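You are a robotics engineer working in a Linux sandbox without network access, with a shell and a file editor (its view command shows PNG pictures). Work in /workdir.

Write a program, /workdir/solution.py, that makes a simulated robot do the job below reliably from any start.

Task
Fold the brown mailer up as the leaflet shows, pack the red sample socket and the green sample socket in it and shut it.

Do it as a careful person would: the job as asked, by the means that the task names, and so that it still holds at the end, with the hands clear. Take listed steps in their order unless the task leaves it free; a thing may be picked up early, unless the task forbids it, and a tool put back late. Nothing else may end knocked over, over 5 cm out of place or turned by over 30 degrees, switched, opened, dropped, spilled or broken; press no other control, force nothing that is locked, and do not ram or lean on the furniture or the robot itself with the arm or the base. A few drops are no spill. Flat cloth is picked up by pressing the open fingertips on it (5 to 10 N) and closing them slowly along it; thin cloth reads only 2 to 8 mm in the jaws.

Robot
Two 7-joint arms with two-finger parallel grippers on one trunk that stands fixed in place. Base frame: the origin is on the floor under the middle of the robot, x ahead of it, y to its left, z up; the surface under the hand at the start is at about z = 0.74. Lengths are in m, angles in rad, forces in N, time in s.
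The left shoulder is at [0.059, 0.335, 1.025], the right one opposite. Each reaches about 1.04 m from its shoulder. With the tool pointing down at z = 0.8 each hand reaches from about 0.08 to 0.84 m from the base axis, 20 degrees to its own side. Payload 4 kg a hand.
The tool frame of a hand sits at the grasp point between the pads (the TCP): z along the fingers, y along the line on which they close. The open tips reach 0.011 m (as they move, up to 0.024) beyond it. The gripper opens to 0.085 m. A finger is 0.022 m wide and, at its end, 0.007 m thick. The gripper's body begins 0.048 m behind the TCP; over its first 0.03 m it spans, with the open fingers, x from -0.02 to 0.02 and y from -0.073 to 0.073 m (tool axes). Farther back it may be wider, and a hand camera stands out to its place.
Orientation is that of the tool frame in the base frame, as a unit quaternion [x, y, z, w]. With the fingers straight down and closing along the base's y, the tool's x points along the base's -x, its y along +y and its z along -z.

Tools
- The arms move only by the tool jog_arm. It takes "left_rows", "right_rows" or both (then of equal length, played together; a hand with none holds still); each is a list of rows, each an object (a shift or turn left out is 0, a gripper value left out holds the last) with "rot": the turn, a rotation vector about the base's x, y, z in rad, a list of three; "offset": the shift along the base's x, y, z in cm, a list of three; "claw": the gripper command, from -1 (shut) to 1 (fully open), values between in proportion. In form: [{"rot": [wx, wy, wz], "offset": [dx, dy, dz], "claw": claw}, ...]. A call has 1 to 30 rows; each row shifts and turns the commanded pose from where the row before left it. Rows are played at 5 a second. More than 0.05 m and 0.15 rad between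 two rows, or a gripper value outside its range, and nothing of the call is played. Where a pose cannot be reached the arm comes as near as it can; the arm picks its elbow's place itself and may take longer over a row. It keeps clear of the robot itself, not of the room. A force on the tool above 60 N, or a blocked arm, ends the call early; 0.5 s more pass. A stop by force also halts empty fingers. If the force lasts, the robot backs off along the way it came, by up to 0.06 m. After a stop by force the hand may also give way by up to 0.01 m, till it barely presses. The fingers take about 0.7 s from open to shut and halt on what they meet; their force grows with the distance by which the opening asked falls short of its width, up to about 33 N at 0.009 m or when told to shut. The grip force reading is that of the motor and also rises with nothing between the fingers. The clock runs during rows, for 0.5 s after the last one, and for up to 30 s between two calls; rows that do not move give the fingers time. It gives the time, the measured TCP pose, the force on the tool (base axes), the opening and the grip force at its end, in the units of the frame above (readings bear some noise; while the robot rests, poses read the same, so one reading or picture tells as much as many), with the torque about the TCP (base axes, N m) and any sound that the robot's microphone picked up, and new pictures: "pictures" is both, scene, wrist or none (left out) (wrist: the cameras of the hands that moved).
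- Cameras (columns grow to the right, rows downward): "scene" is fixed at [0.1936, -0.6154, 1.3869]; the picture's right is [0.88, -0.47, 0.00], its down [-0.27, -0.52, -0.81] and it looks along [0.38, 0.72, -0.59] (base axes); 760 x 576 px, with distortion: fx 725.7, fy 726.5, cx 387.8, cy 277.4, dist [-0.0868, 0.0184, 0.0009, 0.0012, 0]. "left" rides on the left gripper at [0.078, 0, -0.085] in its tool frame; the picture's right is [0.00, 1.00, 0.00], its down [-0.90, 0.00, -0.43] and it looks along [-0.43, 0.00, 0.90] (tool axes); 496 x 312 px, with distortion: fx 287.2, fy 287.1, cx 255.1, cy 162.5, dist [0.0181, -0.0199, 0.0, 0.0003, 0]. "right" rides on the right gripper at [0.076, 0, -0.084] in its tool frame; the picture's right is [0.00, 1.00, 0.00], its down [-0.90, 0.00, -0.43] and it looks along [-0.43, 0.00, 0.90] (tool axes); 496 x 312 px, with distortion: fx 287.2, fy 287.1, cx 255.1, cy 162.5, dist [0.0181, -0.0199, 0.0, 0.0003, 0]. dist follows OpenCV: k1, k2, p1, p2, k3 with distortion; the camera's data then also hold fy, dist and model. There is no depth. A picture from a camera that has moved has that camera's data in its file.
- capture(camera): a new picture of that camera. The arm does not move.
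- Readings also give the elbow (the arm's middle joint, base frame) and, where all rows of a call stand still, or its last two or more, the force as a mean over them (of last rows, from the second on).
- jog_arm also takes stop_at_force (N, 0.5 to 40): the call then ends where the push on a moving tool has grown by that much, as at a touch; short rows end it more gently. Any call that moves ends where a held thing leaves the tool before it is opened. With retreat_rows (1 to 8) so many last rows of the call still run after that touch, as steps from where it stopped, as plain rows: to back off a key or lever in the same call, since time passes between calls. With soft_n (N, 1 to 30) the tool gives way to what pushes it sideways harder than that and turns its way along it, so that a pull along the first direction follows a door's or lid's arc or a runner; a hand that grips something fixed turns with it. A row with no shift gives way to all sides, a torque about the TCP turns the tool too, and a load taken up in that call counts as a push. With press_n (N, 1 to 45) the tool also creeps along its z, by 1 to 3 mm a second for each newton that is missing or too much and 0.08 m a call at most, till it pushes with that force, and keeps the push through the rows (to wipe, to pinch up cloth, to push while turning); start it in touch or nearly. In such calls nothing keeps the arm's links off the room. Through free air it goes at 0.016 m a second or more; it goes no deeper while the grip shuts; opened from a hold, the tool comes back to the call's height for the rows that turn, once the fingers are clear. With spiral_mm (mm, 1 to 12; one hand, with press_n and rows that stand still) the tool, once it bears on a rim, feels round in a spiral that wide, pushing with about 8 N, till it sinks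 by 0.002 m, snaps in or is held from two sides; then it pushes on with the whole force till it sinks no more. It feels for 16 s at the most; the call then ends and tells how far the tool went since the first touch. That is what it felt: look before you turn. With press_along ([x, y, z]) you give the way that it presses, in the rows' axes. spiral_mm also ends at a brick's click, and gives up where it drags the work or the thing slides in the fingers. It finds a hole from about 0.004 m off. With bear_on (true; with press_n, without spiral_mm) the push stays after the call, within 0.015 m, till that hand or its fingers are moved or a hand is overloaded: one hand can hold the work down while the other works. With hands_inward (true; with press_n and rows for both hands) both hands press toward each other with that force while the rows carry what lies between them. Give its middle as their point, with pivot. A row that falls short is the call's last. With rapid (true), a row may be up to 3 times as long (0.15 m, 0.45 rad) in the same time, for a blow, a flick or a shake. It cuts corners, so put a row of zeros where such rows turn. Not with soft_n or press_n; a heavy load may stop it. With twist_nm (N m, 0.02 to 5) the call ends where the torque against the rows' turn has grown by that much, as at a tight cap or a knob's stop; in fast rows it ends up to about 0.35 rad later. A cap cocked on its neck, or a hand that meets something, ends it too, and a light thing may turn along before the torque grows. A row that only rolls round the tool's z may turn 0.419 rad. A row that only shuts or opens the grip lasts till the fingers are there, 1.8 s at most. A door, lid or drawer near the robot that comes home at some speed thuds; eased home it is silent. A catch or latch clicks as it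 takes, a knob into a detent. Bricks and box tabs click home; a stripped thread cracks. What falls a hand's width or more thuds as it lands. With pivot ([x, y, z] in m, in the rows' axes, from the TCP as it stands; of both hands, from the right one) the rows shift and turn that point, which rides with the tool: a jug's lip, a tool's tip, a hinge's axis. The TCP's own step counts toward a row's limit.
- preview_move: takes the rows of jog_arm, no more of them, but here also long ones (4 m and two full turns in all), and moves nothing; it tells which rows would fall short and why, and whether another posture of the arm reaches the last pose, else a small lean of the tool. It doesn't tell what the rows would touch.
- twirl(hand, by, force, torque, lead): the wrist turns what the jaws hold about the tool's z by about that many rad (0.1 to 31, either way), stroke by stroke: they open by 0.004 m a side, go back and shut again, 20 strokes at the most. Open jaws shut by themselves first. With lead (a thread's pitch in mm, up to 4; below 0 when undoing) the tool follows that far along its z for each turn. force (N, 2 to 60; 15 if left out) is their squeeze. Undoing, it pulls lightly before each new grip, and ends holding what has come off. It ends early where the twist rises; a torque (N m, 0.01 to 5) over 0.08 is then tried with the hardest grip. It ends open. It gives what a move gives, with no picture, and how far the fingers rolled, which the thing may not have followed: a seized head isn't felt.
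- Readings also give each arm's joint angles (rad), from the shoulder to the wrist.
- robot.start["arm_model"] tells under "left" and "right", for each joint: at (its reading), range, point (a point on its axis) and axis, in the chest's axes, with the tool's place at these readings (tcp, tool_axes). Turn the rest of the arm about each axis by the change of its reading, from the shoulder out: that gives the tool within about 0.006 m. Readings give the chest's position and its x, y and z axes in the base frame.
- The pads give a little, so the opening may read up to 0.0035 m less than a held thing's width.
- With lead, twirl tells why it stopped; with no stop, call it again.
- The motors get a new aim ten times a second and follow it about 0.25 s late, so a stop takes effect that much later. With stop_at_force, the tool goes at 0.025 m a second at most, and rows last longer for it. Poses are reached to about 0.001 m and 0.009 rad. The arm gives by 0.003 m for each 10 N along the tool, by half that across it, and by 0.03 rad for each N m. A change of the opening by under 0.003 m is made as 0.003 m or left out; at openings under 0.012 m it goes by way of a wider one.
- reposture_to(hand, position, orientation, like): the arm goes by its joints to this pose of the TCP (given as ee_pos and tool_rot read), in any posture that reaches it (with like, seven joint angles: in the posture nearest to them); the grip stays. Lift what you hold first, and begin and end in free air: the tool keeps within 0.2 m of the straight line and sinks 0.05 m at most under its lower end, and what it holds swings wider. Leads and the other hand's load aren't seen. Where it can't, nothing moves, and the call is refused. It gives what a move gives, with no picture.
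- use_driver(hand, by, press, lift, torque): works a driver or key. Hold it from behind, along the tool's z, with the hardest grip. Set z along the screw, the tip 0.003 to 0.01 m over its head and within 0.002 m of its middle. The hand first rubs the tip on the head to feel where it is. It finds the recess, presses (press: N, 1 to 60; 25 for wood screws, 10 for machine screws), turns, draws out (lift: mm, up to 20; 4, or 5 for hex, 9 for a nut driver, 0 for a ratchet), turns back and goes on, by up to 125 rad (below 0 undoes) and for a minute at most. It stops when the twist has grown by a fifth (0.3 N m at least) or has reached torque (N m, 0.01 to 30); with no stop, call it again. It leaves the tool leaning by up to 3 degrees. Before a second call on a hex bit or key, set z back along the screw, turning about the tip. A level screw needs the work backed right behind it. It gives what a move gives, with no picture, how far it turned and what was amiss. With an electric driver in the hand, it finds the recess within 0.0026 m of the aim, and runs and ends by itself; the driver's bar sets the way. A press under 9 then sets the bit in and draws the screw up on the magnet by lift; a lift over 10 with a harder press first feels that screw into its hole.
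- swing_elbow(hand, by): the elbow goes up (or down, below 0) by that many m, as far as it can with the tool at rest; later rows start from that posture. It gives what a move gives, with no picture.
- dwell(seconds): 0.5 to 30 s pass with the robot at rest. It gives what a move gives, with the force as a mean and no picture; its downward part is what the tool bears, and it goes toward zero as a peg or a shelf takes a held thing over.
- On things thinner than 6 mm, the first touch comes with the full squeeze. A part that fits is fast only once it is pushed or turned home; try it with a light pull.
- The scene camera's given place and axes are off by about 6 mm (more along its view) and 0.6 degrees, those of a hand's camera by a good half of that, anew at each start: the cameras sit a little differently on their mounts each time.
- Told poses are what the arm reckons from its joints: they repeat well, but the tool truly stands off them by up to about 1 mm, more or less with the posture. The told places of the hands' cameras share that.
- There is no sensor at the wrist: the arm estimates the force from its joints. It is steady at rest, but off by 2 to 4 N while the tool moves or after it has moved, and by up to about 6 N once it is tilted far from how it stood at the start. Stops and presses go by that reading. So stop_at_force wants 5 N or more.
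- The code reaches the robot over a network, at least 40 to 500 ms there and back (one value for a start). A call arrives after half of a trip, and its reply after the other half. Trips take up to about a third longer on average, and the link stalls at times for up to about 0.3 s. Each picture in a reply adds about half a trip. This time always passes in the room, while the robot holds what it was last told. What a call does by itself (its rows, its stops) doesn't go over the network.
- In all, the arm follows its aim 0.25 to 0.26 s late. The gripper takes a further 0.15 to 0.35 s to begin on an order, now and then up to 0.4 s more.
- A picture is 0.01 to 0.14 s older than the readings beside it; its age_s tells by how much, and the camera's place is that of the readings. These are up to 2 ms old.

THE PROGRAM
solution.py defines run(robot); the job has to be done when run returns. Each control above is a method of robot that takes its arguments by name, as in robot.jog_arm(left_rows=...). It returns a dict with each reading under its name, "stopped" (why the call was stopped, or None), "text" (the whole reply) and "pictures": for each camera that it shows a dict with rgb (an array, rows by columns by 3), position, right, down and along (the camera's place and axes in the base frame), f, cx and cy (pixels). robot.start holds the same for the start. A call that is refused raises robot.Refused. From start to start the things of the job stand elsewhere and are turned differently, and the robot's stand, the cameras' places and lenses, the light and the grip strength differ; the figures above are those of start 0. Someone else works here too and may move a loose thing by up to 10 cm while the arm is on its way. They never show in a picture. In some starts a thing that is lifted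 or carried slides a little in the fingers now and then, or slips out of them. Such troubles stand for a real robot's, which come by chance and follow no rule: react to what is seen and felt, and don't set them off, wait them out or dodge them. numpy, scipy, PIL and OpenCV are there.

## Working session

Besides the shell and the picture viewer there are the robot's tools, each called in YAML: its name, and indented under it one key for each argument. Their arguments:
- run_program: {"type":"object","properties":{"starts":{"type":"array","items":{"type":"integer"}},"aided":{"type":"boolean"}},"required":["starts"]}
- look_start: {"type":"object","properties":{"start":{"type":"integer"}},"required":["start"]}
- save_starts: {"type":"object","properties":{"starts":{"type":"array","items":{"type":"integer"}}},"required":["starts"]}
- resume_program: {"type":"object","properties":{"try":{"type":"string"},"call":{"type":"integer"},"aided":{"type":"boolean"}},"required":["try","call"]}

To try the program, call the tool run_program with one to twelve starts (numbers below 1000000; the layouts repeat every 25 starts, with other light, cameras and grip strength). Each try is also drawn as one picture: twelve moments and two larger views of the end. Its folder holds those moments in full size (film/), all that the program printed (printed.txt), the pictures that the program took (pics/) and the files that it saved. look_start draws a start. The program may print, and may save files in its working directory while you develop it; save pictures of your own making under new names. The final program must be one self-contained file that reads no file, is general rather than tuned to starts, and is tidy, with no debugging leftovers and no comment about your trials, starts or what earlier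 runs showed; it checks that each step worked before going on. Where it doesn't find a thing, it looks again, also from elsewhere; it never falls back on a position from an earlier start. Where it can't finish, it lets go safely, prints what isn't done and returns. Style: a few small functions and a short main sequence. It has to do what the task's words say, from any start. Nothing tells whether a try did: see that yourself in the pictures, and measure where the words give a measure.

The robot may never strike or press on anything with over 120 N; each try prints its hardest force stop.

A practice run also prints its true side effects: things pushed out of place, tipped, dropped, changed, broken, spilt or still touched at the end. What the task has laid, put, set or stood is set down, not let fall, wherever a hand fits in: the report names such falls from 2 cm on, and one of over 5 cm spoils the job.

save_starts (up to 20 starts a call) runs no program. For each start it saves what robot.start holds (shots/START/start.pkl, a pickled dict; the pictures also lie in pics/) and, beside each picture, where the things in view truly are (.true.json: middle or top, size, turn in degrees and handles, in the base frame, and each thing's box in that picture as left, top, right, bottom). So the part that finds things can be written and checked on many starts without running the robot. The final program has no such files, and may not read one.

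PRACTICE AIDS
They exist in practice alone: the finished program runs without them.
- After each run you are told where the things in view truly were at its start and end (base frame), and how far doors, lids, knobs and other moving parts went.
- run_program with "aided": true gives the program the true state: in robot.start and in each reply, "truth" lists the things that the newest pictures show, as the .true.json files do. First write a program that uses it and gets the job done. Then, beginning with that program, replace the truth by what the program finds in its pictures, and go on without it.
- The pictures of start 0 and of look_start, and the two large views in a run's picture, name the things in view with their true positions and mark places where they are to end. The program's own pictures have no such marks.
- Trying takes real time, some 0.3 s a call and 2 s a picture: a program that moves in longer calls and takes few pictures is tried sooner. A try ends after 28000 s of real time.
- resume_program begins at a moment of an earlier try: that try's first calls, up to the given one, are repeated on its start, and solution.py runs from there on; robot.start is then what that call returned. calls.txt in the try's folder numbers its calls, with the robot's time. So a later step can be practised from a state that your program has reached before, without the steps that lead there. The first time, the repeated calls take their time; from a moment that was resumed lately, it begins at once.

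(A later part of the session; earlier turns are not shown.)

```bash
cd /workdir; cat dev/steps.py
```

```text
# ---------------------------------------------------------------- folding


HALF_X, HALF_Y = 54.0, 93.3


class Crease:
    """A panel that points along `flat` from a point on its crease and folds toward `toward`."""

    def __init__(self, point, flat, toward):
        self.point, self.flat, self.toward = np.array(point, float), flat, toward

    def along(self, angle):
        return self.flat * cos(angle) + self.toward * sin(angle)

    def face(self, angle, reach, turn, lean_x, lean_y, step=14):
        """The fingertips against the panel's outside."""
        normal = self.along(angle - 90)
        return against(self.point + reach * self.along(angle) + 1.5 * normal, normal, turn, lean_x, lean_y, 0, step)

    def edge(self, angle, reach, squeeze, turn, under=2.0, lean_y=0, step=14):
        """The fingers' side against the panel's cut edge, their tips by `under` below it."""
        corner = self.point + reach * self.along(angle) - squeeze * self.along(angle / 2) - under * Z
        return against(corner, self.flat, turn, 0, lean_y, step=step)


def between(angle, table):
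    """Reads the rows {angle: values} of a table at any angle."""
    return [np.interp(angle, list(table), column) for column in zip(*table.values())]


def hold(hands, side, x, y, turn, lean_x, lean_y, gap=0, force=30, aside=0):
    """Sets the fingertips on the flat card and presses on it. They come down `aside` from there along x."""
    x, y, z = against(np.array([x, y, 3.0]), Z, turn, lean_x, lean_y, gap)[:3]
    hands.move({side: [at(turn=turn, lean_x=lean_x, lean_y=lean_y, gap=gap), at(x + aside, y, z + 120)]})
    hands.move({side: [at(z=z + 45), at(x, z=z + 8, step=20), at(z=z - 0.3 * force, step=8)]})
    hands.bear_down(side, force)


LIFT_OFF = [at(z=18, step=10), at(z=120)]
LEAVE_FLOOR = [at(z=14, step=10), at(-30, z=48, step=20), at(z=120)]


def above(waypoint):
    return [at(None, None, None, *waypoint[3:7]), at(*waypoint[:2], 150), at(z=waypoint[2] + 10)]


def pry_up(hands, side, crease, reach, angle, turn, squeeze):
    """Drags a flat panel up by its cut edge and lets it spring back to a slant."""
    hands.move({side: [at(z=-6, step=6), at(*crease.edge(0, reach, squeeze, turn)[:2], -6, step=5)]})
    hands.move({side: [crease.edge(a, reach, squeeze, turn, step=step)
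                       for a, step in ((3, 2), (8, 4), (angle / 2, 7), (angle, 9))]})
    hands.move({side: [crease.edge(angle * 0.6, reach, -3, turn), crease.edge(angle * 0.25, reach, -10, turn),
                       crease.edge(0, reach, -10, turn, under=0)]})


def room(sockets, place, middle, half):
    """How near the sockets come to a rectangle on the mailer, if that lay at this place (x, y, yaw)."""
    offsets = spin(-place[2]).apply(np.array(sockets) - [*place[:2], 0])[:, :2]
    return np.linalg.norm(np.maximum(np.abs(offsets - middle) - half, 0), axis=1).min()


def wrist_span(side, place, wrist):
    """How far a wrist over the mailer would be from its shoulder, if the mailer lay at this place."""
    mirror = np.array([1, side, 1])
    return np.linalg.norm([*place[:2], TABLE] + spin(place[2]).apply(wrist * mirror) - SHOULDER * mirror)


def root_trouble(sockets, side, place):
    """How hard it is for a hand to get at the root of its wing, past the sockets."""
    span = wrist_span(side, place, (235, 104, 334))
    return 3 * max(0, 38 - room(sockets, place, (235, side * 104), (20, 40))) + max(0, span - 700) + span / 100


def flat_place(sockets, start):
    """The nearest place for the flat mailer that leaves the fingers room at its front edge and at a wing's root."""
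    def cost(place):
        swept = sum(max(0, min(36, room(sockets, start, *part)) - room(sockets, place, *part))
                    for part in (((0, 0), (55, 239)), ((49, 0), (172, 142)), ((259, 0), (31, 78))))
        too_near = max(0, 205 + 123 * cos(place[2]) - place[0])
        way = np.linalg.norm(place - start)
        return min(root_trouble(sockets, side, place) for side in NAME) + 5 * (swept + too_near) + way / 4 + 10 * (way > 0)

    return min((start + [x, y, 0] for x in range(-48, 49, 8) for y in range(-48, 49, 8)), key=cost)


def drag_flat(hands, side, place):
    """Presses on the flat mailer's floor and drags it to another place."""
    hold(hands, side, 0, 0, 0, 0, 0, OPEN, 15)
    hands.place = place
    hands.move({side: [at(0, 0, step=6), at()]})
    hands.move({side: LIFT_OFF})


def fold_front_wall(hands, side, angle, harder):
    """Drags the front wall up from the angle it has and presses it far over the floor, so that it springs back to upright."""
    wall = Crease((-HALF_X, 25, 1.5), -X, Z)
    drag = {12: (2, 13, 0), 16: (7, 15, 0), 30: (6, 20, 5), 50: (3, 20, 10), 85: (1, 14, 10)}

    def edge(angle):
        squeeze, under, lean_y = between(angle, drag)
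        return wall.edge(angle, 69, squeeze, -180, under, lean_y, step=8)

    hold(hands, -side, 28, 25, 0, 22, 22, force=37)
    hands.move({side: above(wall.edge(0, 74, 0, -180))})
    if angle < 12:
        pry_up(hands, side, wall, 69, 42, -180, 15 + harder)
    hands.move({side: [edge(a) for a in (12, 16, 23, 30, 40, 50, 65, 85)]})
    over = [wall.face(a, reach, -180, 0, 10) for a, reach in ((90, 57), (115, 59), (128, 63), (140, 68))]
    hands.move({side: over[1:] + [at(0, z=34 - harder * (angle > 70), step=6)]})
    hands.wait(5)
    hands.move({side: over[::-1] + [at(-90, z=58), at(z=120)]})
    hands.move({-side: LIFT_OFF})


def raise_back_wall(hands, side, harder):
    """Drags the back wall and the lid up by the root of a wing."""
    wall = Crease((HALF_X, 106, 1.5), X, Z)
    drag = {0: (6, 3, 0), 8: (6, 8, 0), 25: (4, 9, 15), 45: (2, 11, 28), 65: (0, 16, 30), 95: (0, 20, 30)}

    def edge(angle, slack=0):
        squeeze, under, lean_y = between(angle, drag)
        return wall.edge(angle, 160, squeeze - slack, -160, under, lean_y)

    hands.move({side: above(wall.edge(0, 169, 0, -160))})
    hold(hands, -side, -10, -10, -180, -10, 0, OPEN, 35)
    pry_up(hands, side, wall, 160, 30, -160, 10 + harder)
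    hands.move({side: [edge(a) for a in (0, 3, 8, 16, 25, 35, 45, 55, 70, 83, 95)]})
    hands.wait(2)
    hands.move({side: [edge(70), edge(55), edge(40, 10), at(y=180, z=230)]})
    hands.move({-side: LIFT_OFF})


def crease_back_wall(hands, side, harder):
    """Swings the lid over, slides down it and presses the back wall far over the floor."""
    wall = Crease((HALF_X, 10, 1.5), X, Z)
    swing = [wall.face(a, 218, -160, 0, 10, step=25) for a in (105, 120, 135, 147)]
    slide = [wall.face(a, reach, -160, 5, 10, step=20) for a, reach in ((145, 140), (140, 66))]
    hands.move({side: [at(250, 130, 230, -160, 0, 10, 0), at(y=10)]})
    hold(hands, -side, 0, 200, -170, 0, 14)
    hands.move({side: [wall.edge(a, 236, 0, -160, 20, 10) for a in (42, 55, 70, 90)] + swing + slide})
    hands.move({side: [wall.face(156 + harder, 66, -160, 5, 10, step=6)]})
    hands.wait(6)
    hands.move({side: (swing + slide)[::-1] + [wall.face(a, 218, -160, 0, 10, step=25) for a in (92, 75)] + [at(130, 200, 240)]})
    hands.move({-side: LIFT_OFF})


def hold_floor(hands, side):
    """Presses on the floor between the raised walls, which the hand's sides keep from falling inward."""
    hold(hands, side, -6, 46, 90, 0, 11, aside=-24)


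def fold_ears(hands, side):
    back, front = Crease((58, 90, 0), Y, -X), Crease((-55, 90, 0), Y, X)
    rear = {0: (49, -8, 47), 55: (46, -12, 46), 100: (18, -10, 38), 145: (16, -16, 35)}
    if hands.span(side, -63, 252) < 275:
        rear.update({55: (46, -8, 50), 100: (22, -4, 52), 145: (20, -6, 52)})
    fore = {0: (38, 5, 10), 55: (38, 5, 30), 100: (16, 6, 38), 145: (14, 8, 38)}

    def push(ear, angle, table):
        height, lean_x, lean_y = between(angle, table)
        return ear.face(angle, 41, -180, lean_x, lean_y) + np.r_[0, 0, height, np.zeros(5)]

    hands.move({side: [at(-5, 210, 200, -180, 0, 20, 0), at(88, 185, 150, -180, 3, 47)]})
    hold_floor(hands, -side)
    hands.move({side: [at(z=90), at(88, 133, 50), at(48, 133, 49, lean_x=-8, step=10)]})
    hands.move({side: [push(back, a, rear) for a in np.linspace(45, 146, 8)]})
    hands.wait(5)
    hands.move({side: [push(back, a, rear) for a in (120, 95, 70)] + [at(y=165, z=40)]})
    hands.move({side: [at(-88, 165, 40, lean_x=5, lean_y=10), at(-88, 124, 38)]})
    hands.move({side: [push(front, a, fore) for a in np.linspace(0, 146, 10)]})
    hands.wait(5)
    hands.move({side: [push(front, a, fore) for a in (120, 95, 70)] + [at(y=150, z=40), at(-5, 210, 150)]})
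    hands.move({-side: LEAVE_FLOOR})


def finger(which, y, z, lean_y, gap, step=12, x=-19):
    """The waypoint that puts the gripping edge of the outer (1) or inner (-1) fingertip at y, z across a side wall."""
    return at(x, y - which * gap / 2 * cos(lean_y), z + which * gap / 2 * sin(lean_y), -180, 0, lean_y, gap, step)


def raise_side_wall(hands, side, harder):
    """Drags the side flap up by its cut edge, first its end alone, and lets it spring back to a slant."""
    def edge(hinge, angle, squeeze, under, lean_y=6, step=14):
        reach = 236.5 - hinge - squeeze
        y, z = hinge + reach * cos(angle) - under * sin(lean_y), 1.5 + reach * sin(angle) - under * cos(lean_y)
        return finger(1, y, z, lean_y, OPEN, step, -3)

    hands.move({side: above(edge(168, 0, -9, 0))})
    hold_floor(hands, -side)
    hands.move({side: [edge(168, 0, -9, 6.5, step=6), edge(168, 0, 5 + harder, 6.5, step=5)]})
    hands.move({side: [edge(168, a, 6 + harder, 2, step=step) for a, step in ((6, 2), (20, 4), (42, 6))]})
    hands.move({side: [edge(168, 25, -4, 2), edge(168, 10, -10, 2), edge(168, 0, -10, 0)]})
    hands.move({side: [edge(HALF_Y, 0, 4, 1, 6, 5)]})
    hands.move({side: [edge(HALF_Y, 10, 5, 14, 10, 5), edge(HALF_Y, 22, 4, 20, 22, 8), edge(HALF_Y, 35, 3, 22, 35)]
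                + [edge(HALF_Y, a, 2, 22, 40) for a in (50, 65, 80)]})
    hands.wait(2)
    hands.move({side: [edge(HALF_Y, 65, 0, 22, 40), edge(HALF_Y, 50, 0, 22, 40), edge(HALF_Y, 35, -15, 10, 35), at(y=200, z=165)]})
    hands.move({-side: LEAVE_FLOOR})


def roll_side_wall(hands, side, angles):
    """One finger rolls the inner wall over while the other keeps the outer wall upright."""
    outer, top, inner = np.cumsum([angles[name, side] for name in ("outer", "top", "inner")])
    y, z = [69, 7, 67] @ np.array([(cos(a), sin(a)) for a in (outer, top, inner)]) + [HALF_Y, 0]
    if inner > 120:
        hands.move({side: [finger(1, 200, 130, 40, 70, 40), finger(1, 200, 30, 40, 70, 30), finger(1, 135, 42, 40, 70, 10),
                           finger(1, 100, 48, 40, 64, 8), finger(1, 97, 44, 30, 58, 8)]})
    else:
        hands.move({side: [finger(-1, y + 25, 165, 25, 10, 40), finger(-1, y + 25, z - 20, 25, 10, 30),
                           finger(-1, y - 10, z - 15, 30, 15, 20), finger(-1, min(y - 10, 150), 105, 40, 40, 20), finger(-1, 95, 112, 40, 64, 20)]})
        hands.move({side: [finger(-1, 68, 106, 40, 64, 8), finger(-1, 49, 89, 40, 64, 8), finger(1, 97, 44, 30, 58, 8)]})
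    hands.wait(2)


def pinch_side_wall(hands, side):
    """Pinches the inner wall down over the ears, until its tabs catch."""
    hands.move({side: [finger(1, *row, 8) for row in ((97, 44, 30, 58), (97, 40, 28, 44), (97, 35, 19, 37), (97, 24, 7, 34), (97, 17, 0, 33))]})
    hands.move({side: [finger(1, *row, 8) for row in ((96, 18, 0, 26), (96, 20, 0, 19), (95, 21, 0, 13), (93, 20, 0, 3))] + [at(), at()]})
    hands.grip(side, max(28, hands.opening(side) + 12))
    hands.move({side: [at(z=45, step=10), at(z=110)]})


def seat_side_wall(hands, side, depth):
    """Presses on the wall's top to drive its tabs into their slots."""
    hands.move({side: [at(-15, 89, 110, -180, 0, 0)]})
    hands.grip(side, 0)
    hands.move({side: [at(z=80), at(z=depth, step=4)]})
    hands.wait(1.5)
    hands.move({side: [at(z=80, step=10), at(z=120)]})


def lid_grip(back, lid, gap=0, away=0, step=10):
    """The waypoint of a grip on the lid's upper corner, with the back wall and the lid at these angles."""
    wall, tilt = Crease((HALF_X, 55, 1.5), X, Z), 90 - back - lid
    tip = wall.point + 69 * wall.along(back) + (65 + 0.7 * away) * wall.along(back + lid) + away * Y
    return at(*tip, 0.47 * tilt - 90, 0.73 * tilt, 50, gap, step)


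def square_walls(hands, side, angles):
    """Sets the front and back walls upright, or else their ears would stand too high under the side wall's top.

    The other hand keeps hold of the lid, which must not lean forward over the rising side wall."""
    back, lid = angles["back"], angles["lid"]
    hands.move({-side: [at(y=190, z=240), lid_grip(back, lid, 50, 115, 42), lid_grip(back, lid, 50, 3.5, 25)],
                side: [at(-88, 52, 150, -180, 0, 0, 0), at(z=58, step=25)]})
    if not 1 < hands.grip(-side, 0) < 6:
        raise Failed("the lid is not in the fingers")
    hands.move({side: [at(-65, step=8)], -side: [lid_grip(87, 0.5)]})
    if lid > 2:
        hands.move({-side: [lid_grip(90, -8), lid_grip(91, -20), at()]})
        hands.move({-side: [lid_grip(87, 0.5)]})
    hands.move({side: [at(-77, step=3), at(z=130)]})


def lock_side_wall(hands, side, angles):
    square_walls(hands, side, angles)
    roll_side_wall(hands, side, angles)
    pinch_side_wall(hands, side)
    seat_side_wall(hands, side, 62)
    hands.grip(-side, 30)
    hands.move({-side: [lid_grip(87, 0.5, 30, 115, 30)]})


# ---------------------------------------------------------------- shutting

LID = Crease((HALF_X, 0, 70.5), Z, -X)


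def hold_front(hands, side, y=10):
    hands.move({side: [at(-66, 170, 150, 90, 0, 0, 40), at(z=105), at(y=y), at(z=66, step=20), at(-54.5, z=36, step=14)]})
    if not 1 < hands.grip(side, 0) < 6:
        raise Failed("the front wall is not in the fingers")
    hands.move({side: [at(z=33)]})


def let_front_go(hands, side):
    hands.move({side: [at(z=36)]})
    hands.grip(side, 28)
    hands.move({side: [at(-58, z=80), at(-64, z=100), at(y=170, gap=0)]})


def best_place(sockets, start):
    """The nearest place for the half-folded mailer where both arms can lean beside it and no socket is in the way."""
    def cost(place):
        cramped = sum(max(0, 300 - wrist_span(side, place, wrist)) for side in NAME for wrist in ((0, 370, 285), (-63, 252, 285)))
        askew = max(0, abs(place[2] - place[1] / 15) - 8)
        aside = max(0, abs(place[1]) - 115)
        return cramped + 2 * askew + 2 * aside + np.abs(place - start) @ [0.05, 0.3, 0.2] + 10 * np.any(place != start)

    def clear(place):
        return all(room(sockets, start + (place - start) * part, (0, 0), (55, 240)) > 52 for part in (0.5, 0.75, 1))

    places = [np.r_[start[0] + x, y, start[2] + yaw] for x in range(0, 141, 10) for yaw in range(-36, 37, 3)
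              for y in np.linspace(start[1], np.clip(start[1], -115, 115), 3)]
    return min([start, *filter(clear, places)], key=cost)


def slide_box(hands, side, place):
    """Takes the mailer by its front wall and slides it to another place."""
    hold_front(hands, side)
    hands.move({side: [at(z=36)]})
    hands.place = place
    hands.move({side: [at(-54.5, 10, 36, 90, 0, 0, step=10)]})
    let_front_go(hands, side)


def fold_flap(hands, side):
    """Takes the tuck flap by its side and rolls it over, not too far: its spring is what keeps the lid shut."""
    flap = Crease((55.5, 0, 175.5), Z, -X)

    def grip(angle, y, gap, step=12):
        x, _, z = flap.point + 29 * flap.along(angle)
        return at(x, y, z, -90 - angle, 0, 90, gap, step)

    hold_front(hands, -side)
    hands.move({side: [grip(0, 160, 34, 40), grip(0, 52, 34, 25)]})
    hands.grip(side, 0)
    hands.move({side: [grip(a, 52, 0) for a in np.linspace(0, 96, 13)]})
    hands.move({side: [grip(a, 52, 0) for a in np.linspace(96, 48, 7)]})
    hands.grip(side, 30)
    hands.move({side: [at(y=170)]})
    let_front_go(hands, -side)


def fold_wing(hands, side):
    """Sweeps a wing round and pinches it against the lid, so that it springs back to a right angle."""
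    def tip(x, y, gap, step=14):
        return at(x + gap / 2, y, 128, -90, 0, 68, gap, step)

    hold_front(hands, -side)
    hands.move({side: [at(50, 190, 180, -90, 0, 68, 70), tip(75, 170, 70, 40), tip(75, 122, 70, 30)]})
    hands.move({side: [tip(60, 120, 70), tip(40, 110, 70), tip(24, 92, 70), tip(20, 74, 70), tip(20, 60, 60), tip(26, 48, 40)]})
    hands.move({side: [tip(40, 46, 18), tip(46, 46, 10)]})
    hands.wait(1)
    hands.move({side: [tip(30, 46, 40), tip(15, 60, 60), tip(10, 100, 70), at(y=170)]})
    let_front_go(hands, -side)


def lid_fork(angle, bend, reach, lean, gap=None):
    """One fingertip on the flap and one on the lid, with the lid and the flap bent so far."""
    flap = Crease(LID.point + 105 * LID.along(angle), Z, -X)
    front = flap.point + reach * flap.along(angle + bend) + 1.5 * flap.along(angle + bend - 90)
    across, normal = X * cos(lean) - Z * sin(lean), LID.along(angle - 90)
    gap = gap or (1.5 + (LID.point - front) @ normal) / (across @ normal)
    x, _, z = front + across * gap / 2
    return at(x, 10, z, -90, lean, 0, gap, 12)


def shut_lid(hands, side):
    """Bends the flap in with one finger while the other brings the lid down."""
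    hands.move({side: [at(55, 170, 240, -90, 0, 0, 70)],
                -side: [at(-5, 190, 200, 90, 0, 28, 70), at(y=110, z=100), at(y=95, z=82), at(z=58, step=7)]})
    hands.move({side: [at(y=10)] + [lid_fork(*row) for row in ((0, 46, 50, 0, 70), (0, 68, 50, 0, 70), (0, 90, 50, 0, 64), (3, 116, 49, 0))]})
    hands.move({side: [lid_fork(*row) for row in ((20, 116, 48, 0), (35, 117, 47, -5), (48, 117, 46, -10), (54, 117, 44, -15), (61, 116, 40, -15))]})
    hands.move({side: [lid_fork(68, 113, 32, -15)]})
    hands.move({side: [at(-40, z=86, lean_x=-3, gap=OPEN, step=6)]})
    hands.move({side: [at(-46, z=74, step=5), at(-48, z=62, step=4)]})
    hands.wait(5)
    hands.move({side: [at(z=80, step=6), at(z=140)]})
    hands.move({-side: [at(z=85, step=10), at(y=170, z=150)]})
```

```bash
cd /workdir; cat dev/pack.py dev/main.py; cat dev/mk.sh
```

```text
# ---------------------------------------------------------------- packing

COLOURS = ("red", "green")
SLOT_Y = 36.0
GRIP_Z, HOVER_Z, CARRY_Z, LOOK_Z = 30.0, 72.0, 125.0, 200.0


def grip_pose(hands, side, socket, crosswise):
    """The way to take a socket, across its width or else its length, that keeps the hand's camera clear of the lid."""
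    x, y, _ = hands.local(np.r_[socket[:2], TABLE], side)
    turn = (side * (socket[2] - hands.yaw) + 90 * crosswise + 190) % 180 - 190

    def cost(pose):
        camera = pose[:2] + 105 * np.array([cos(pose[3]), sin(pose[3])])
        room = np.linalg.norm(np.maximum(np.abs(camera - [70, 0]) - [25, 142], 0))
        strain = np.linalg.norm(hands.within_reach(side, pose) - pose)
        return max(0, 55 - room) + strain + abs(pose[3] - hands.tip(side)[3]) / 15

    return min((np.r_[x, y, GRIP_Z + 8 * crosswise, t, 8 * cos(t), 8 * sin(t), 70] for t in (turn, turn + 180) if t < 135), key=cost)


def straddle_socket(hands, eyes, side, colour):
    """Comes down over a socket in stages and looks again at each, until it stands between the fingers.

    Tells whether it had to come crosswise, because something beside the socket was in the way."""
    pose, height, crosswise = np.r_[hands.local(eyes.find_socket(colour), side), -165, 0, 0, OPEN], LOOK_Z, False
    for _ in range(12):
        hands.move({side: [at(z=max(hands.tip(side)[2], height)), at(*pose[:2], height, *pose[3:]), at()]})
        socket = eyes.sight(side, colour)
        if socket is None and height == LOOK_Z:
            break
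        if socket is None:
            height = LOOK_Z
            continue
        aim, pose = pose, grip_pose(hands, side, socket, crosswise)
        if height == LOOK_Z or np.linalg.norm((pose - aim)[:4]) > 15:
            height = CARRY_Z
        elif height == CARRY_Z:
            height = HOVER_Z
        else:
            blocked = hands.move({side: [at(*pose[:2], HOVER_Z - 5, *pose[3:]), at(*pose), at()]}, stop_at_force=8)
            stayed = eyes.still_there(side, colour, socket)
            if stayed and not blocked:
                return crosswise
            height, crosswise = LOOK_Z, stayed != crosswise
    raise Failed(f"the fingers did not get round the {colour} socket")


def holding(hands, side):
    return 44 < hands.opening(side) < 60


def carry(hands, side, path, **options):
    """Moves a socket and makes sure that it is still in the fingers."""
    touched = hands.move({side: path}, **options)
    if not holding(hands, side):
        raise Failed("the socket is not in the fingers")
    return touched


def pack_socket(hands, eyes, colour, slot):
    """Sets a socket down in the box's left or right half, or beside the box to take it anew if it would not fit."""
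    side = LEFT if hands.local(eyes.find_socket(colour))[1] > 0 else RIGHT
    crosswise = straddle_socket(hands, eyes, side, colour)
    x, y, _, turn, lean_x, lean_y, _ = hands.tip(side)
    lean = max(lean_x * cos(turn) + lean_y * sin(turn), 4)
    beside = at(-5, 215, step=30)
    hands.grip(side, 36)
    try:
        carry(hands, side, [at(z=45, step=10), at(z=CARRY_Z, step=30)])
        if x > 50 or y > 85:
            carry(hands, side, [at(y=max(y, 215), step=30), beside])
        if not crosswise:
            carry(hands, side, [at(turn=-180, lean_x=-lean, lean_y=0), at(0, side * slot * SLOT_Y, step=30), at(z=110)])
        if crosswise or carry(hands, side, [at(z=GRIP_Z + 22)], stop_at_force=10):
            carry(hands, side, [at(z=CARRY_Z, step=20), beside])
    finally:
        if holding(hands, side):
            hands.move({side: [at(z=GRIP_Z - 12, step=4)]}, stop_at_force=8)
            hands.grip(side, hands.opening(side) + 10)
    hands.move({side: [at(z=CARRY_Z, step=20)]})


# ---------------------------------------------------------------- the job


def attempt(hands, eyes, step, expected, done=None):
    """Takes a step and looks at the result, up to four times. step is told how often it has been tried."""
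    for tried in range(4):
        hands.ready()
        try:
            step(tried)
        except Failed as trouble:
            print("A step broke off:", trouble)
            hands.back_off()
        folded = eyes.check(expected)
        if done() if done else folded:
            return
    raise Failed("four tries did not do it")


def farther_hand(hands, x, y):
    return max(NAME, key=lambda side: hands.span(side, x, y))


def find_sockets(eyes):
    return [eyes.find_socket(colour) for colour in COLOURS]


def shift(hands, eyes, mover, place):
    """Brings the mailer to a handier place, if it isn't there. The work goes on wherever it ends."""
    def there():
        return np.all(np.abs(hands.place - place) < [7, 7, 2.9])

    with suppress(Failed):
        if not there():
            attempt(hands, eyes, lambda tried: mover(hands, farther_hand(hands, -54, 10), place), {}, there)


def find_things(hands, eyes):
    hands.ready()
    eyes.find_mailer()
    shift(hands, eyes, drag_flat, flat_place(find_sockets(eyes), hands.place))


def fold_front(hands, eyes):
    side = farther_hand(hands, -134, 25)
    attempt(hands, eyes, lambda tried: fold_front_wall(hands, side, eyes.angles["front"], 2 * tried), {"front": 86},
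            lambda: eyes.angles["front"] > 81)


def fold_back(hands, eyes):
    sockets = find_sockets(eyes)
    side = min(NAME, key=lambda side: root_trouble(sockets, side, hands.place))
    attempt(hands, eyes, lambda tried: raise_back_wall(hands, side, 2 * tried), {"back": 42})
    attempt(hands, eyes, lambda tried: crease_back_wall(hands, side, 3 * tried), {"back": 86},
            lambda: eyes.angles["back"] > 83)


def fold_all_ears(hands, eyes):
    shift(hands, eyes, slide_box, best_place(find_sockets(eyes), hands.place))
    for side in NAME:
        attempt(hands, eyes, lambda tried: fold_ears(hands, side), {("front ear", side): 84, ("back ear", side): 84})


def fold_sides(hands, eyes):
    for side in (RIGHT, LEFT):
        attempt(hands, eyes, lambda tried: raise_side_wall(hands, side, 2 * tried), {("outer", side): 39})
    for side in NAME:
        upright = ["front", "back"] + [(name, side) for name in ("outer", "top", "inner", "front ear", "back ear")]
        hands.heard = ""
        attempt(hands, eyes, lambda tried: lock_side_wall(hands, side, eyes.angles), dict.fromkeys(upright, 88),
                lambda: hands.heard.count("click") >= 2 and eyes.angles["outer", side] > 80)


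def pack_sockets(hands, eyes):
    slot = LEFT if hands.local(eyes.find_socket("red"))[1] > hands.local(eyes.find_socket("green"))[1] else RIGHT
    for colour, slot in zip(COLOURS, (slot, -slot)):
        attempt(hands, eyes, lambda tried: pack_socket(hands, eyes, colour, slot), {},
                lambda: np.all(np.abs(hands.local(eyes.find_socket(colour), slot)[:2] - [0, SLOT_Y]) < [22, 16]))


def shut_mailer(hands, eyes):
    x, y, _ = hands.origin
    if abs(hands.yaw) > 8 or x < 410 or abs(y) > 100:
        shift(hands, eyes, slide_box, np.r_[max(x, 420), np.clip(y, -95, 95), 0])
    attempt(hands, eyes, lambda tried: fold_flap(hands, LEFT if hands.origin[1] < 0 else RIGHT), {"flap": 46})
    for side in NAME:
        attempt(hands, eyes, lambda tried: fold_wing(hands, side), {("wing", side): 95})
    shut_lid(hands, RIGHT)
    if not eyes.check({"lid": 91, "flap": 88}) or eyes.angles["lid"] < 84:
        raise Failed("the lid is not down")


STAGES = {"finding the mailer": find_things, "the front wall": fold_front, "the back wall": fold_back,
          "the ears": fold_all_ears, "the side walls": fold_sides, "packing the sockets": pack_sockets,
          "shutting the lid": shut_mailer}
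#!/bin/bash
# mk.sh 'statements' [RUN CALL] -> solution.py (development build); RUN CALL restores the state saved at that call
cd /workdir
R=""
if [ -n "$2" ]; then R=$(python3 -c "
import pickle
d=[d for d in pickle.load(open('runs/$2/data.pkl','rb')) if d['call']<=$3][-1]; s=d['state']
print('restore(h,e,',([float(v) for v in s[0]],float(s[1]),{k:float(v) for k,v in s[2].items()},{k:v.tolist() for k,v in s[3].items()},{k:float(v) for k,v in s[4].items()}),',$3)')"); fi
{ cat dev/core.py dev/eyes.py dev/steps.py dev/pack.py dev/main.py dev/dbg.py dev/dev.py dev/e.py; cat <<F
def stages(h,e,a=0,b=9):
    for f in list(STAGES.values())[a:b]: f(h,e)
def run(robot):
    h=Hands(Spy(robot)); e=Eyes(h)
    $R
    try: exec('''$1''',dict(globals(),h=h,e=e)); say('DONE t=%.0f'%h.state['clock'])
    except (Failed,robot.Refused) as x: say('FAILED',x)
    except Exception:
        import traceback; say('FAILED',traceback.format_exc())
    finally: pickle.dump(DATA,open('data.pkl','wb'))
F
} > solution.py
python3 -m py_compile solution.py
```

```bash
cd /workdir; cat dev/eyes.py
```

```text
# ---------------------------------------------------------------- seeing


def prism(outline, low, high):
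    """Points all along the two rims of an upright prism."""
    corners = np.array(outline, float)
    rim = np.vstack([np.linspace(a, b, int(np.linalg.norm(b - a) / 6) + 1, endpoint=False)
                     for a, b in zip(corners, np.roll(corners, -1, axis=0))])
    return np.vstack([np.c_[rim, np.full(len(rim), z)] for z in (low, high)])


def rectangle(x0, x1, y0, y1):
    return [(x0, y0), (x1, y0), (x1, y1), (x0, y1)]


def mailer_panels():
    """For each panel of the flat mailer: its parent, a point on its crease, the crease's axis and its outline."""
    tuck = [(228, 77.5), (270, 77.5), (284, 71.6), (290, 57.5)]
    ear = [(57.5, 90), (120.5, 90), (119, 114), (105, 139.5), (57.5, 139.5)]
    wing = [(126, 82), (127, 91), (137, 114), (152, 132), (170, 142), (200, 142), (221, 82)]
    panels = {"front": ("floor", (-54, 0), Y, rectangle(-123, -54, -90, 90)),
              "back": ("floor", (54, 0), -Y, rectangle(54, 123, -90, 90)),
              "lid": ("back", (123, 0), -Y, rectangle(123, 228, -82, 82)),
              "flap": ("lid", (228, 0), -Y, tuck + [(x, -y) for x, y in tuck[::-1]])}
    for side in NAME:
        for name, parent, crease, outline in (
                ("front ear", "front", 90, [(-x, y) for x, y in ear]), ("back ear", "back", 90, ear),
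                ("wing", "lid", 82, wing), ("outer", "floor", 93.3, rectangle(-55, 55, 93.3, 162.3)),
                ("top", ("outer", side), 162.3, rectangle(-51, 51, 162.3, 169.1)),
                ("inner", ("top", side), 169.1, rectangle(-49, 49, 169.1, 237.3))):
            panels[name, side] = (parent, (0, side * crease), side * X, [(x, side * y) for x, y in outline])
    return panels


class Mailer:
    """The mailer's shape. Its values are x, y and yaw, then the angle of each crease."""

    panels = mailer_panels()
    points = {name: prism(panel[3], 0, 3) for name, panel in panels.items()}
    floor = prism(rectangle(-54, 54, -93.3, 93.3), 0, 3)
    index = {name: 3 + i for i, name in enumerate(panels)}

    def solids(self, values):
        frames = {"floor": (spin(values[2]).as_matrix(), np.array([*values[:2], TABLE]))}
        solids = [self.floor @ frames["floor"][0].T + frames["floor"][1]]
        for (name, (parent, crease, axis, _)), angle in zip(self.panels.items(), values[3:]):
            turn, shift = frames[parent]
            folded = turn @ cv2.Rodrigues(axis * np.radians(angle))[0]
            frames[name] = folded, shift + (turn - folded) @ [*crease, 1.5]
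            solids.append(self.points[name] @ folded.T + frames[name][1])
        return solids


class Socket:
    """The coloured parts of a socket: flange, lid and hinge. Its values are x, y and yaw."""

    parts = [prism([(x * a, y * b) for x, y, pair in ((1, 1, 1), (-1, 1, -1), (-1, -1, 1), (1, -1, -1))
                    for a, b in ((24, 21), (21, 24))[::pair]], 39.5, 45),
             prism([(1.5 + 21 * cos(a), 21 * sin(a)) for a in range(0, 360, 20)], 45, 53.5),
             prism(rectangle(15, 26.5, -10.5, 10.5), 45, 53)]

    def solids(self, values):
        return [spin(values[2]).apply(part) + [*values[:2], TABLE] for part in self.parts]


class View:
    """A picture from a hand's camera, free of distortion, with the fingers left out."""

    def __init__(self, side, picture, tcp, tool, gap):
        self.side = side
        self.position = np.array(picture["position"]) * 1000
        self.axes = np.array([picture["right"], picture["down"], picture["along"]])
        self.lens = np.array([[picture["f"], 0, picture["cx"]], [0, picture["fy"], picture["cy"]], [0, 0, 1]])
        rgb = cv2.undistort(np.ascontiguousarray(picture["rgb"]), self.lens, np.array(picture["dist"], float))
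        red, green, blue = np.log(cv2.GaussianBlur(rgb.astype(np.float32), (0, 0), 0.7) + 2).transpose(2, 0, 1)
        self.warmth = red - blue
        self.tints = {"red": red - green - 0.8 * np.abs(green - blue), "green": np.minimum(green - red, green - blue + 0.3)}
        tip = finger_length(gap)
        fingers = [tcp + tool.apply(np.vstack([prism(rectangle(-15, 15, gap / 2 - 5, gap / 2 + 15), tip - 40, tip + 4),
                                               prism(rectangle(-20, 20, gap / 2 - 5, 70), -50, -45)]) * [1, way, 1])
                   for way in (1, -1)]
        self.clear = np.pad(self.draw(fingers, np.zeros(6))[3:-3, 3:-3] == 0, 3)
        hue = cv2.GaussianBlur(red - green - 0.35 * self.warmth, (0, 0), 1.2)
        gaudy = (np.abs(hue - np.median(hue[self.clear])) > 0.1).astype(np.uint8)
        self.plain = self.clear & (cv2.dilate(gaudy, np.ones((3, 3))) == 0)

    def project(self, points, mount):
        """mount is how far the camera sits off its told place (mm) and axes (degrees)."""
        local = ((points - self.position) @ self.axes.T - mount[:3]) @ cv2.Rodrigues(np.radians(mount[3:]))[0]
        return local[:, :2] / np.maximum(local[:, 2:], 10) * self.lens.diagonal()[:2] + self.lens[:2, 2]

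    def on_level(self, column, row, z, mount):
        """The point at this height that a pixel shows, and its depth."""
        ray = cv2.Rodrigues(np.radians(mount[3:]))[0] @ np.linalg.solve(self.lens, [column, row, 1]) @ self.axes
        eye = self.position + mount[:3] @ self.axes
        depth = (z - eye[2]) / ray[2]
        return eye + depth * ray, depth

    def draw(self, solids, mount, scale=1):
        """The silhouette of convex solids."""
        mask = np.zeros([round(size * scale) for size in self.warmth.shape], np.uint8)
        pixels = (((self.project(np.vstack(solids), mount) + 0.5) * scale - 0.5) * 8).astype(np.int32)
        for outline in np.split(pixels, np.cumsum([len(solid) for solid in solids])[:-1]):
            cv2.fillConvexPoly(mask, cv2.convexHull(outline), 1, shift=3)
        return mask


def sample(image, points):
    points = points.astype(np.float32).reshape(len(points), -1, 2)
    return cv2.remap(image.astype(np.float32), points[..., 0], points[..., 1], cv2.INTER_LINEAR)


class Fit:
    """Matches a shape's silhouette to where some views show its colour.

    colour(view, mask) gives an image from 0 (not that colour) to 1 and the pixels that count."""

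    def __init__(self, shape, views, colour, mounts):
        self.shape, self.views, self.colour, self.mounts = shape, views, colour, mounts

    def masks(self, values, scale=1):
        solids = self.shape.solids(values)
        return [view.draw(solids, self.mounts[view.side], scale) for view in self.views]

    def best(self, candidates, near=None, scale=0.25):
        """The candidate whose silhouettes correlate best with the colour; near stays unless one is clearly better."""
        targets = []
        for view, mask in zip(self.views, self.masks(near) if near is not None else [None] * len(self.views)):
            tone, valid = (cv2.resize(np.float32(image), None, fx=scale, fy=scale, interpolation=cv2.INTER_AREA)
                           for image in self.colour(view, mask))
            targets.append((valid > 0.5, tone[valid > 0.5] - tone[valid > 0.5].mean()))

        def score(values):
            shown = [(mask[valid], tone) for mask, (valid, tone) in zip(self.masks(values, scale), targets)]
            spread = sum(mask.sum() * (1 - mask.mean()) for mask, _ in shown)
            return sum(tone @ mask for mask, tone in shown) / np.sqrt(spread + 1)

        best = max(candidates, key=score)
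        return near if near is not None and score(best) < 1.002 * score(near) else best

    def edges(self, view, solids, reach):
        """The points that lie on the silhouette, their normals, and by how many pixels the colour reaches beyond them."""
        mount = self.mounts[view.side]
        mask = cv2.morphologyEx(view.draw(solids, mount, 2), cv2.MORPH_CLOSE, np.ones((5, 5)))
        mask = cv2.resize(np.float32(mask), view.warmth.shape[::-1], interpolation=cv2.INTER_AREA)
        tone, valid = self.colour(view, mask > 0.5)
        soft = cv2.GaussianBlur(mask, (0, 0), 1.5)
        pixels = view.project(np.vstack(solids), mount)
        normals = -np.hstack([sample(slope, pixels) for slope in np.gradient(soft)[::-1]])
        steep = np.linalg.norm(normals, axis=1)
        chosen = np.flatnonzero((steep > 0.15) & (sample(soft, pixels)[:, 0] < 0.72) & (sample(valid, pixels)[:, 0] > 0.9))
        normals = normals[chosen] / steep[chosen, None]
        across = pixels[chosen, None] + np.arange(-reach, reach + 1)[:, None] * normals[:, None]
        return chosen, normals, sample((tone - mask) * valid, across).sum(axis=1) if len(chosen) else np.zeros(0)

    def refine(self, values, spread, calibrate=False, reaches=(20, 20, 14, 14, 9, 9, 6, 6, 4, 4, 4)):
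        """Gauss-Newton on the edges. spread tells how far each value may be off; calibrate also fits the cameras' mounts."""
        free = np.flatnonzero(spread)
        spread = np.r_[spread[free], 0.5, np.tile(np.repeat([3.0, 0.4], 3), 2) * (1 if calibrate else 1e-6)]
        values, change = np.array(values, float), np.zeros(len(spread))
        for reach in reaches:
            solids = self.shape.solids(values)
            points = np.vstack(solids)
            nudged = [np.vstack(self.shape.solids(values + 0.01 * unit)) for unit in np.eye(len(values))[free]]
            matrix, vector = np.diag(spread ** -2), -change * spread ** -2
            for view in self.views:
                chosen, normals, offsets = self.edges(view, solids, reach)
                mount = self.mounts[view.side]
                here = view.project(points[chosen], mount)
                moved = [view.project(other[chosen], mount) for other in nudged] + [here + 0.01 * normals]
                moved += [view.project(points[chosen], mount + 0.01 * unit) if side == view.side else here
                          for side in NAME for unit in np.eye(6)]
                slopes = ((np.array(moved) - here) * normals).sum(axis=2) / 0.01
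                offsets = offsets - change[len(free)]
                weights = 1 / (1 + (offsets * 5 / reach) ** 2) / (reach / 3) ** 2
                matrix += slopes * weights @ slopes.T
                vector += slopes @ (weights * offsets)
            step = np.linalg.solve(matrix, vector)
            change += step
            values[free] += step[:len(free)]
            for side, part in zip(NAME, step[-12:].reshape(2, 6)):
                self.mounts[side] = self.mounts[side] + part
        return values

    def misfit(self, values):
        """The share of the silhouette that the colour contradicts, slivers aside."""
        wrong, area = 0, 1
        for view, mask in zip(self.views, self.masks(values)):
            tone, valid = self.colour(view, mask)
            differs = np.where(mask, ~binary_fill_holes(tone > 0.5), tone > 0.5) & valid
            wrong += cv2.morphologyEx(differs & cv2.dilate(mask, np.ones((25, 25))), cv2.MORPH_OPEN, np.ones((4, 4))).sum()
            area += (mask & valid).sum()
        return wrong / area if area > 300 else 1.0


def card(view, mask):
    """Card is warmer in colour than the table. The two levels are read inside and around the silhouette, if there is one."""
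    low, high = np.percentile(view.warmth[view.plain], [20, 95])
    if mask is not None:
        inside = (cv2.erode(np.uint8(mask), np.ones((7, 7))) > 0) & view.plain
        around = (cv2.dilate(np.uint8(mask), np.ones((41, 41))) > cv2.dilate(np.uint8(mask), np.ones((7, 7)))) & view.plain
        if min(inside.sum(), around.sum()) > 300:
            low = np.median(view.warmth[around])
            high = max(np.percentile(view.warmth[inside], 35), low + 0.2)
    return np.clip((view.warmth - (low + high) / 2) / (high - low) * 1.4 + 0.5, 0, 1), view.plain


def varied(values, name, angles):
    """The mailer's values with one crease at each of these angles."""
    return [np.where(np.arange(len(values)) == Mailer.index[name], angle, values) for angle in angles]


def search(fit, values, reach_x, reach_y):
    """The best place on a grid around these values."""
    return fit.best([values + np.r_[x, y, yaw, np.zeros(len(values) - 3)] for yaw in range(-45, 46, 15)
                     for x in np.linspace(-reach_x, reach_x, reach_x // 14) for y in np.linspace(-reach_y, reach_y, reach_y // 14)])


def follow(fit, values, expected):
    """Fits the mailer after a step that should have brought some creases to the expected angles."""
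    values, spread = values.copy(), np.r_[30, 30, 15, np.full(len(values) - 3, 3.0)]
    for name, angle in expected.items():
        values[Mailer.index[name]], spread[Mailer.index[name]] = angle, 12
    best = fit.refine(values, spread)
    for names, afar in ((expected, False), (Mailer.panels, False), (Mailer.panels, True), (Mailer.panels, False)):
        misfit = fit.misfit(best)
        if misfit < (0.002 if names is expected else 0.01):
            break
        trial = search(fit, values, 126, 126) if afar else best
        for name in names:
            trial = fit.best(varied(trial, name, range(0, 91, 10)), trial, 0.5)
        trial = fit.refine(trial, spread * (1 if names is expected else 3))
        if fit.misfit(trial) < misfit - 0.002:
            best = trial
    return best


def tint(colour):
    """Tells where a view shows a socket's red or green."""
    def tone(view, mask=None):
        level = view.tints[colour] - np.percentile(view.tints[colour][view.clear], 65)
        return np.clip((level - {"red": 0.33, "green": 0.25}[colour]) * 4 + 0.5, 0, 1), view.clear
    return tone


def spot(views, mounts, colour):
    """Where the largest full, round patch of this colour and of a socket's size lies, or None."""
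    found = []
    for view in views:
        tone, valid = tint(colour)(view)
        depth = cv2.distanceTransform(np.uint8(binary_fill_holes(tone > 0.5) & valid), cv2.DIST_L2, 5)
        for row, column in np.argwhere((depth == cv2.dilate(depth, np.ones((31, 31)))) & (depth > 6)):
            point, distance = view.on_level(column, row, TABLE + 48, mounts[view.side])
            radius = depth[row, column] * distance / view.lens[0, 0]
            disc = cv2.circle(np.zeros(tone.shape, np.uint8), (int(column), int(row)), int(depth[row, column]), 1, -1)
            if 15 < radius < 32 and distance < 700 and tone[disc > 0].mean() > 0.85:
                found.append((radius, *point))
    return np.array(max(found)[1:]) if found else None


class Eyes:
    """Keeps track of the mailer and finds the sockets, with the hands' cameras."""

    def __init__(self, hands):
        self.hands = hands
        self.mounts = {}
        self.views = []
        self.angles = dict.fromkeys(Mailer.panels, 0.0)

    def view(self, side):
        picture = self.hands.robot.capture(camera=NAME[side])["pictures"][NAME[side]]
        return View(side, picture, *self.hands.measured(side), self.hands.opening(side))

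    def look(self, x, y, lean_y, turns):
        """Takes a picture with each hand from high above this place."""
        tips = {side: self.hands.tip(side) for side in NAME}
        self.hands.move({side: [at(y=max(tip[1], 150), z=max(tip[2], 130)), at(x, y, 250, turns[side], 0, lean_y, OPEN), at()]
                         for side, tip in tips.items()})
        return [self.view(side) for side in NAME]

    def survey(self):
        """Looks at the mailer from the front and from the back."""
        turns = {side: (10, -165) if self.hands.tip(side)[3] > -75 else (-165, 10) for side in NAME}
        self.views = [view for i in range(2) for view in self.look(-10, 150, 20, {side: turns[side][i] for side in NAME})]
        return Fit(Mailer(), self.views, card, self.mounts)

    def adopt(self, values):
        self.hands.place = values[:3]
        self.angles = dict(zip(Mailer.panels, values[3:]))

    def find_mailer(self):
        """Finds the flat mailer and uses its outline to tell how the cameras sit on their mounts."""
        flat = np.zeros(len(Mailer.panels))
        spread = np.r_[50, 50, 20, flat]
        for place in ((410, 50), (450, -100), (450, 200), (560, 50)):
            self.mounts = {side: np.zeros(6) for side in NAME}
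            self.adopt(np.r_[place, 0, flat])
            fit = self.survey()
            values = fit.refine(search(fit, np.r_[place, 0, flat], 154, 210), spread)
            if fit.misfit(values) < 0.15:
                self.adopt(values)
                fit.views = fit.views + self.survey().views
                values = fit.refine(fit.refine(values, spread), spread, True, (9, 6, 6, 4, 4, 4, 3, 3))
                if fit.misfit(values) < 0.02:
                    return self.adopt(values)
        raise Failed("the flat mailer is not to be seen")

    def check(self, expected):
        """Finds the mailer anew; tells whether these creases have about the angles expected of them."""
        values = np.r_[self.hands.place, list(self.angles.values())]
        self.adopt(follow(self.survey(), values, expected))
        return all(self.angles[name] > 0.8 * angle for name, angle in expected.items())

    def find_socket(self, colour):
        """Where a socket stands, from the last survey or else from new pictures around the mailer."""
        point = spot(self.views, self.mounts, colour)
        for x, y, lean_y, turn in ((100, 230, 0, -165), (60, 260, 0, 10), (-60, 300, -10, -165), (180, 150, 20, -165)):
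            if point is None:
                self.views = self.views + self.look(x, y, lean_y, dict.fromkeys(NAME, turn))
                self.hands.move(dict.fromkeys(NAME, [at(-10, 150, lean_y=20)]))
                point = spot(self.views, self.mounts, colour)
        if point is None:
            raise Failed(f"the {colour} socket is not to be seen")
        return point

    def sight(self, side, colour):
        """The x, y and yaw of a socket below a hand, or None."""
        fit, spread = Fit(Socket(), [self.view(side)], tint(colour), self.mounts), np.r_[10, 10, 20]
        point = spot(fit.views, self.mounts, colour)
        if point is None:
            return None
        values = fit.best([np.r_[point[:2], yaw] for yaw in range(0, 360, 15)], scale=0.5)
        values = fit.refine(values, spread, reaches=(14, 9, 6, 6))
        return fit.best([fit.refine(values + [0, 0, yaw], spread, reaches=(6, 4, 4)) for yaw in range(0, 360, 90)], scale=1)

    def still_there(self, side, colour, socket):
        return Fit(Socket(), [self.view(side)], tint(colour), self.mounts).misfit(socket) < 0.25
```

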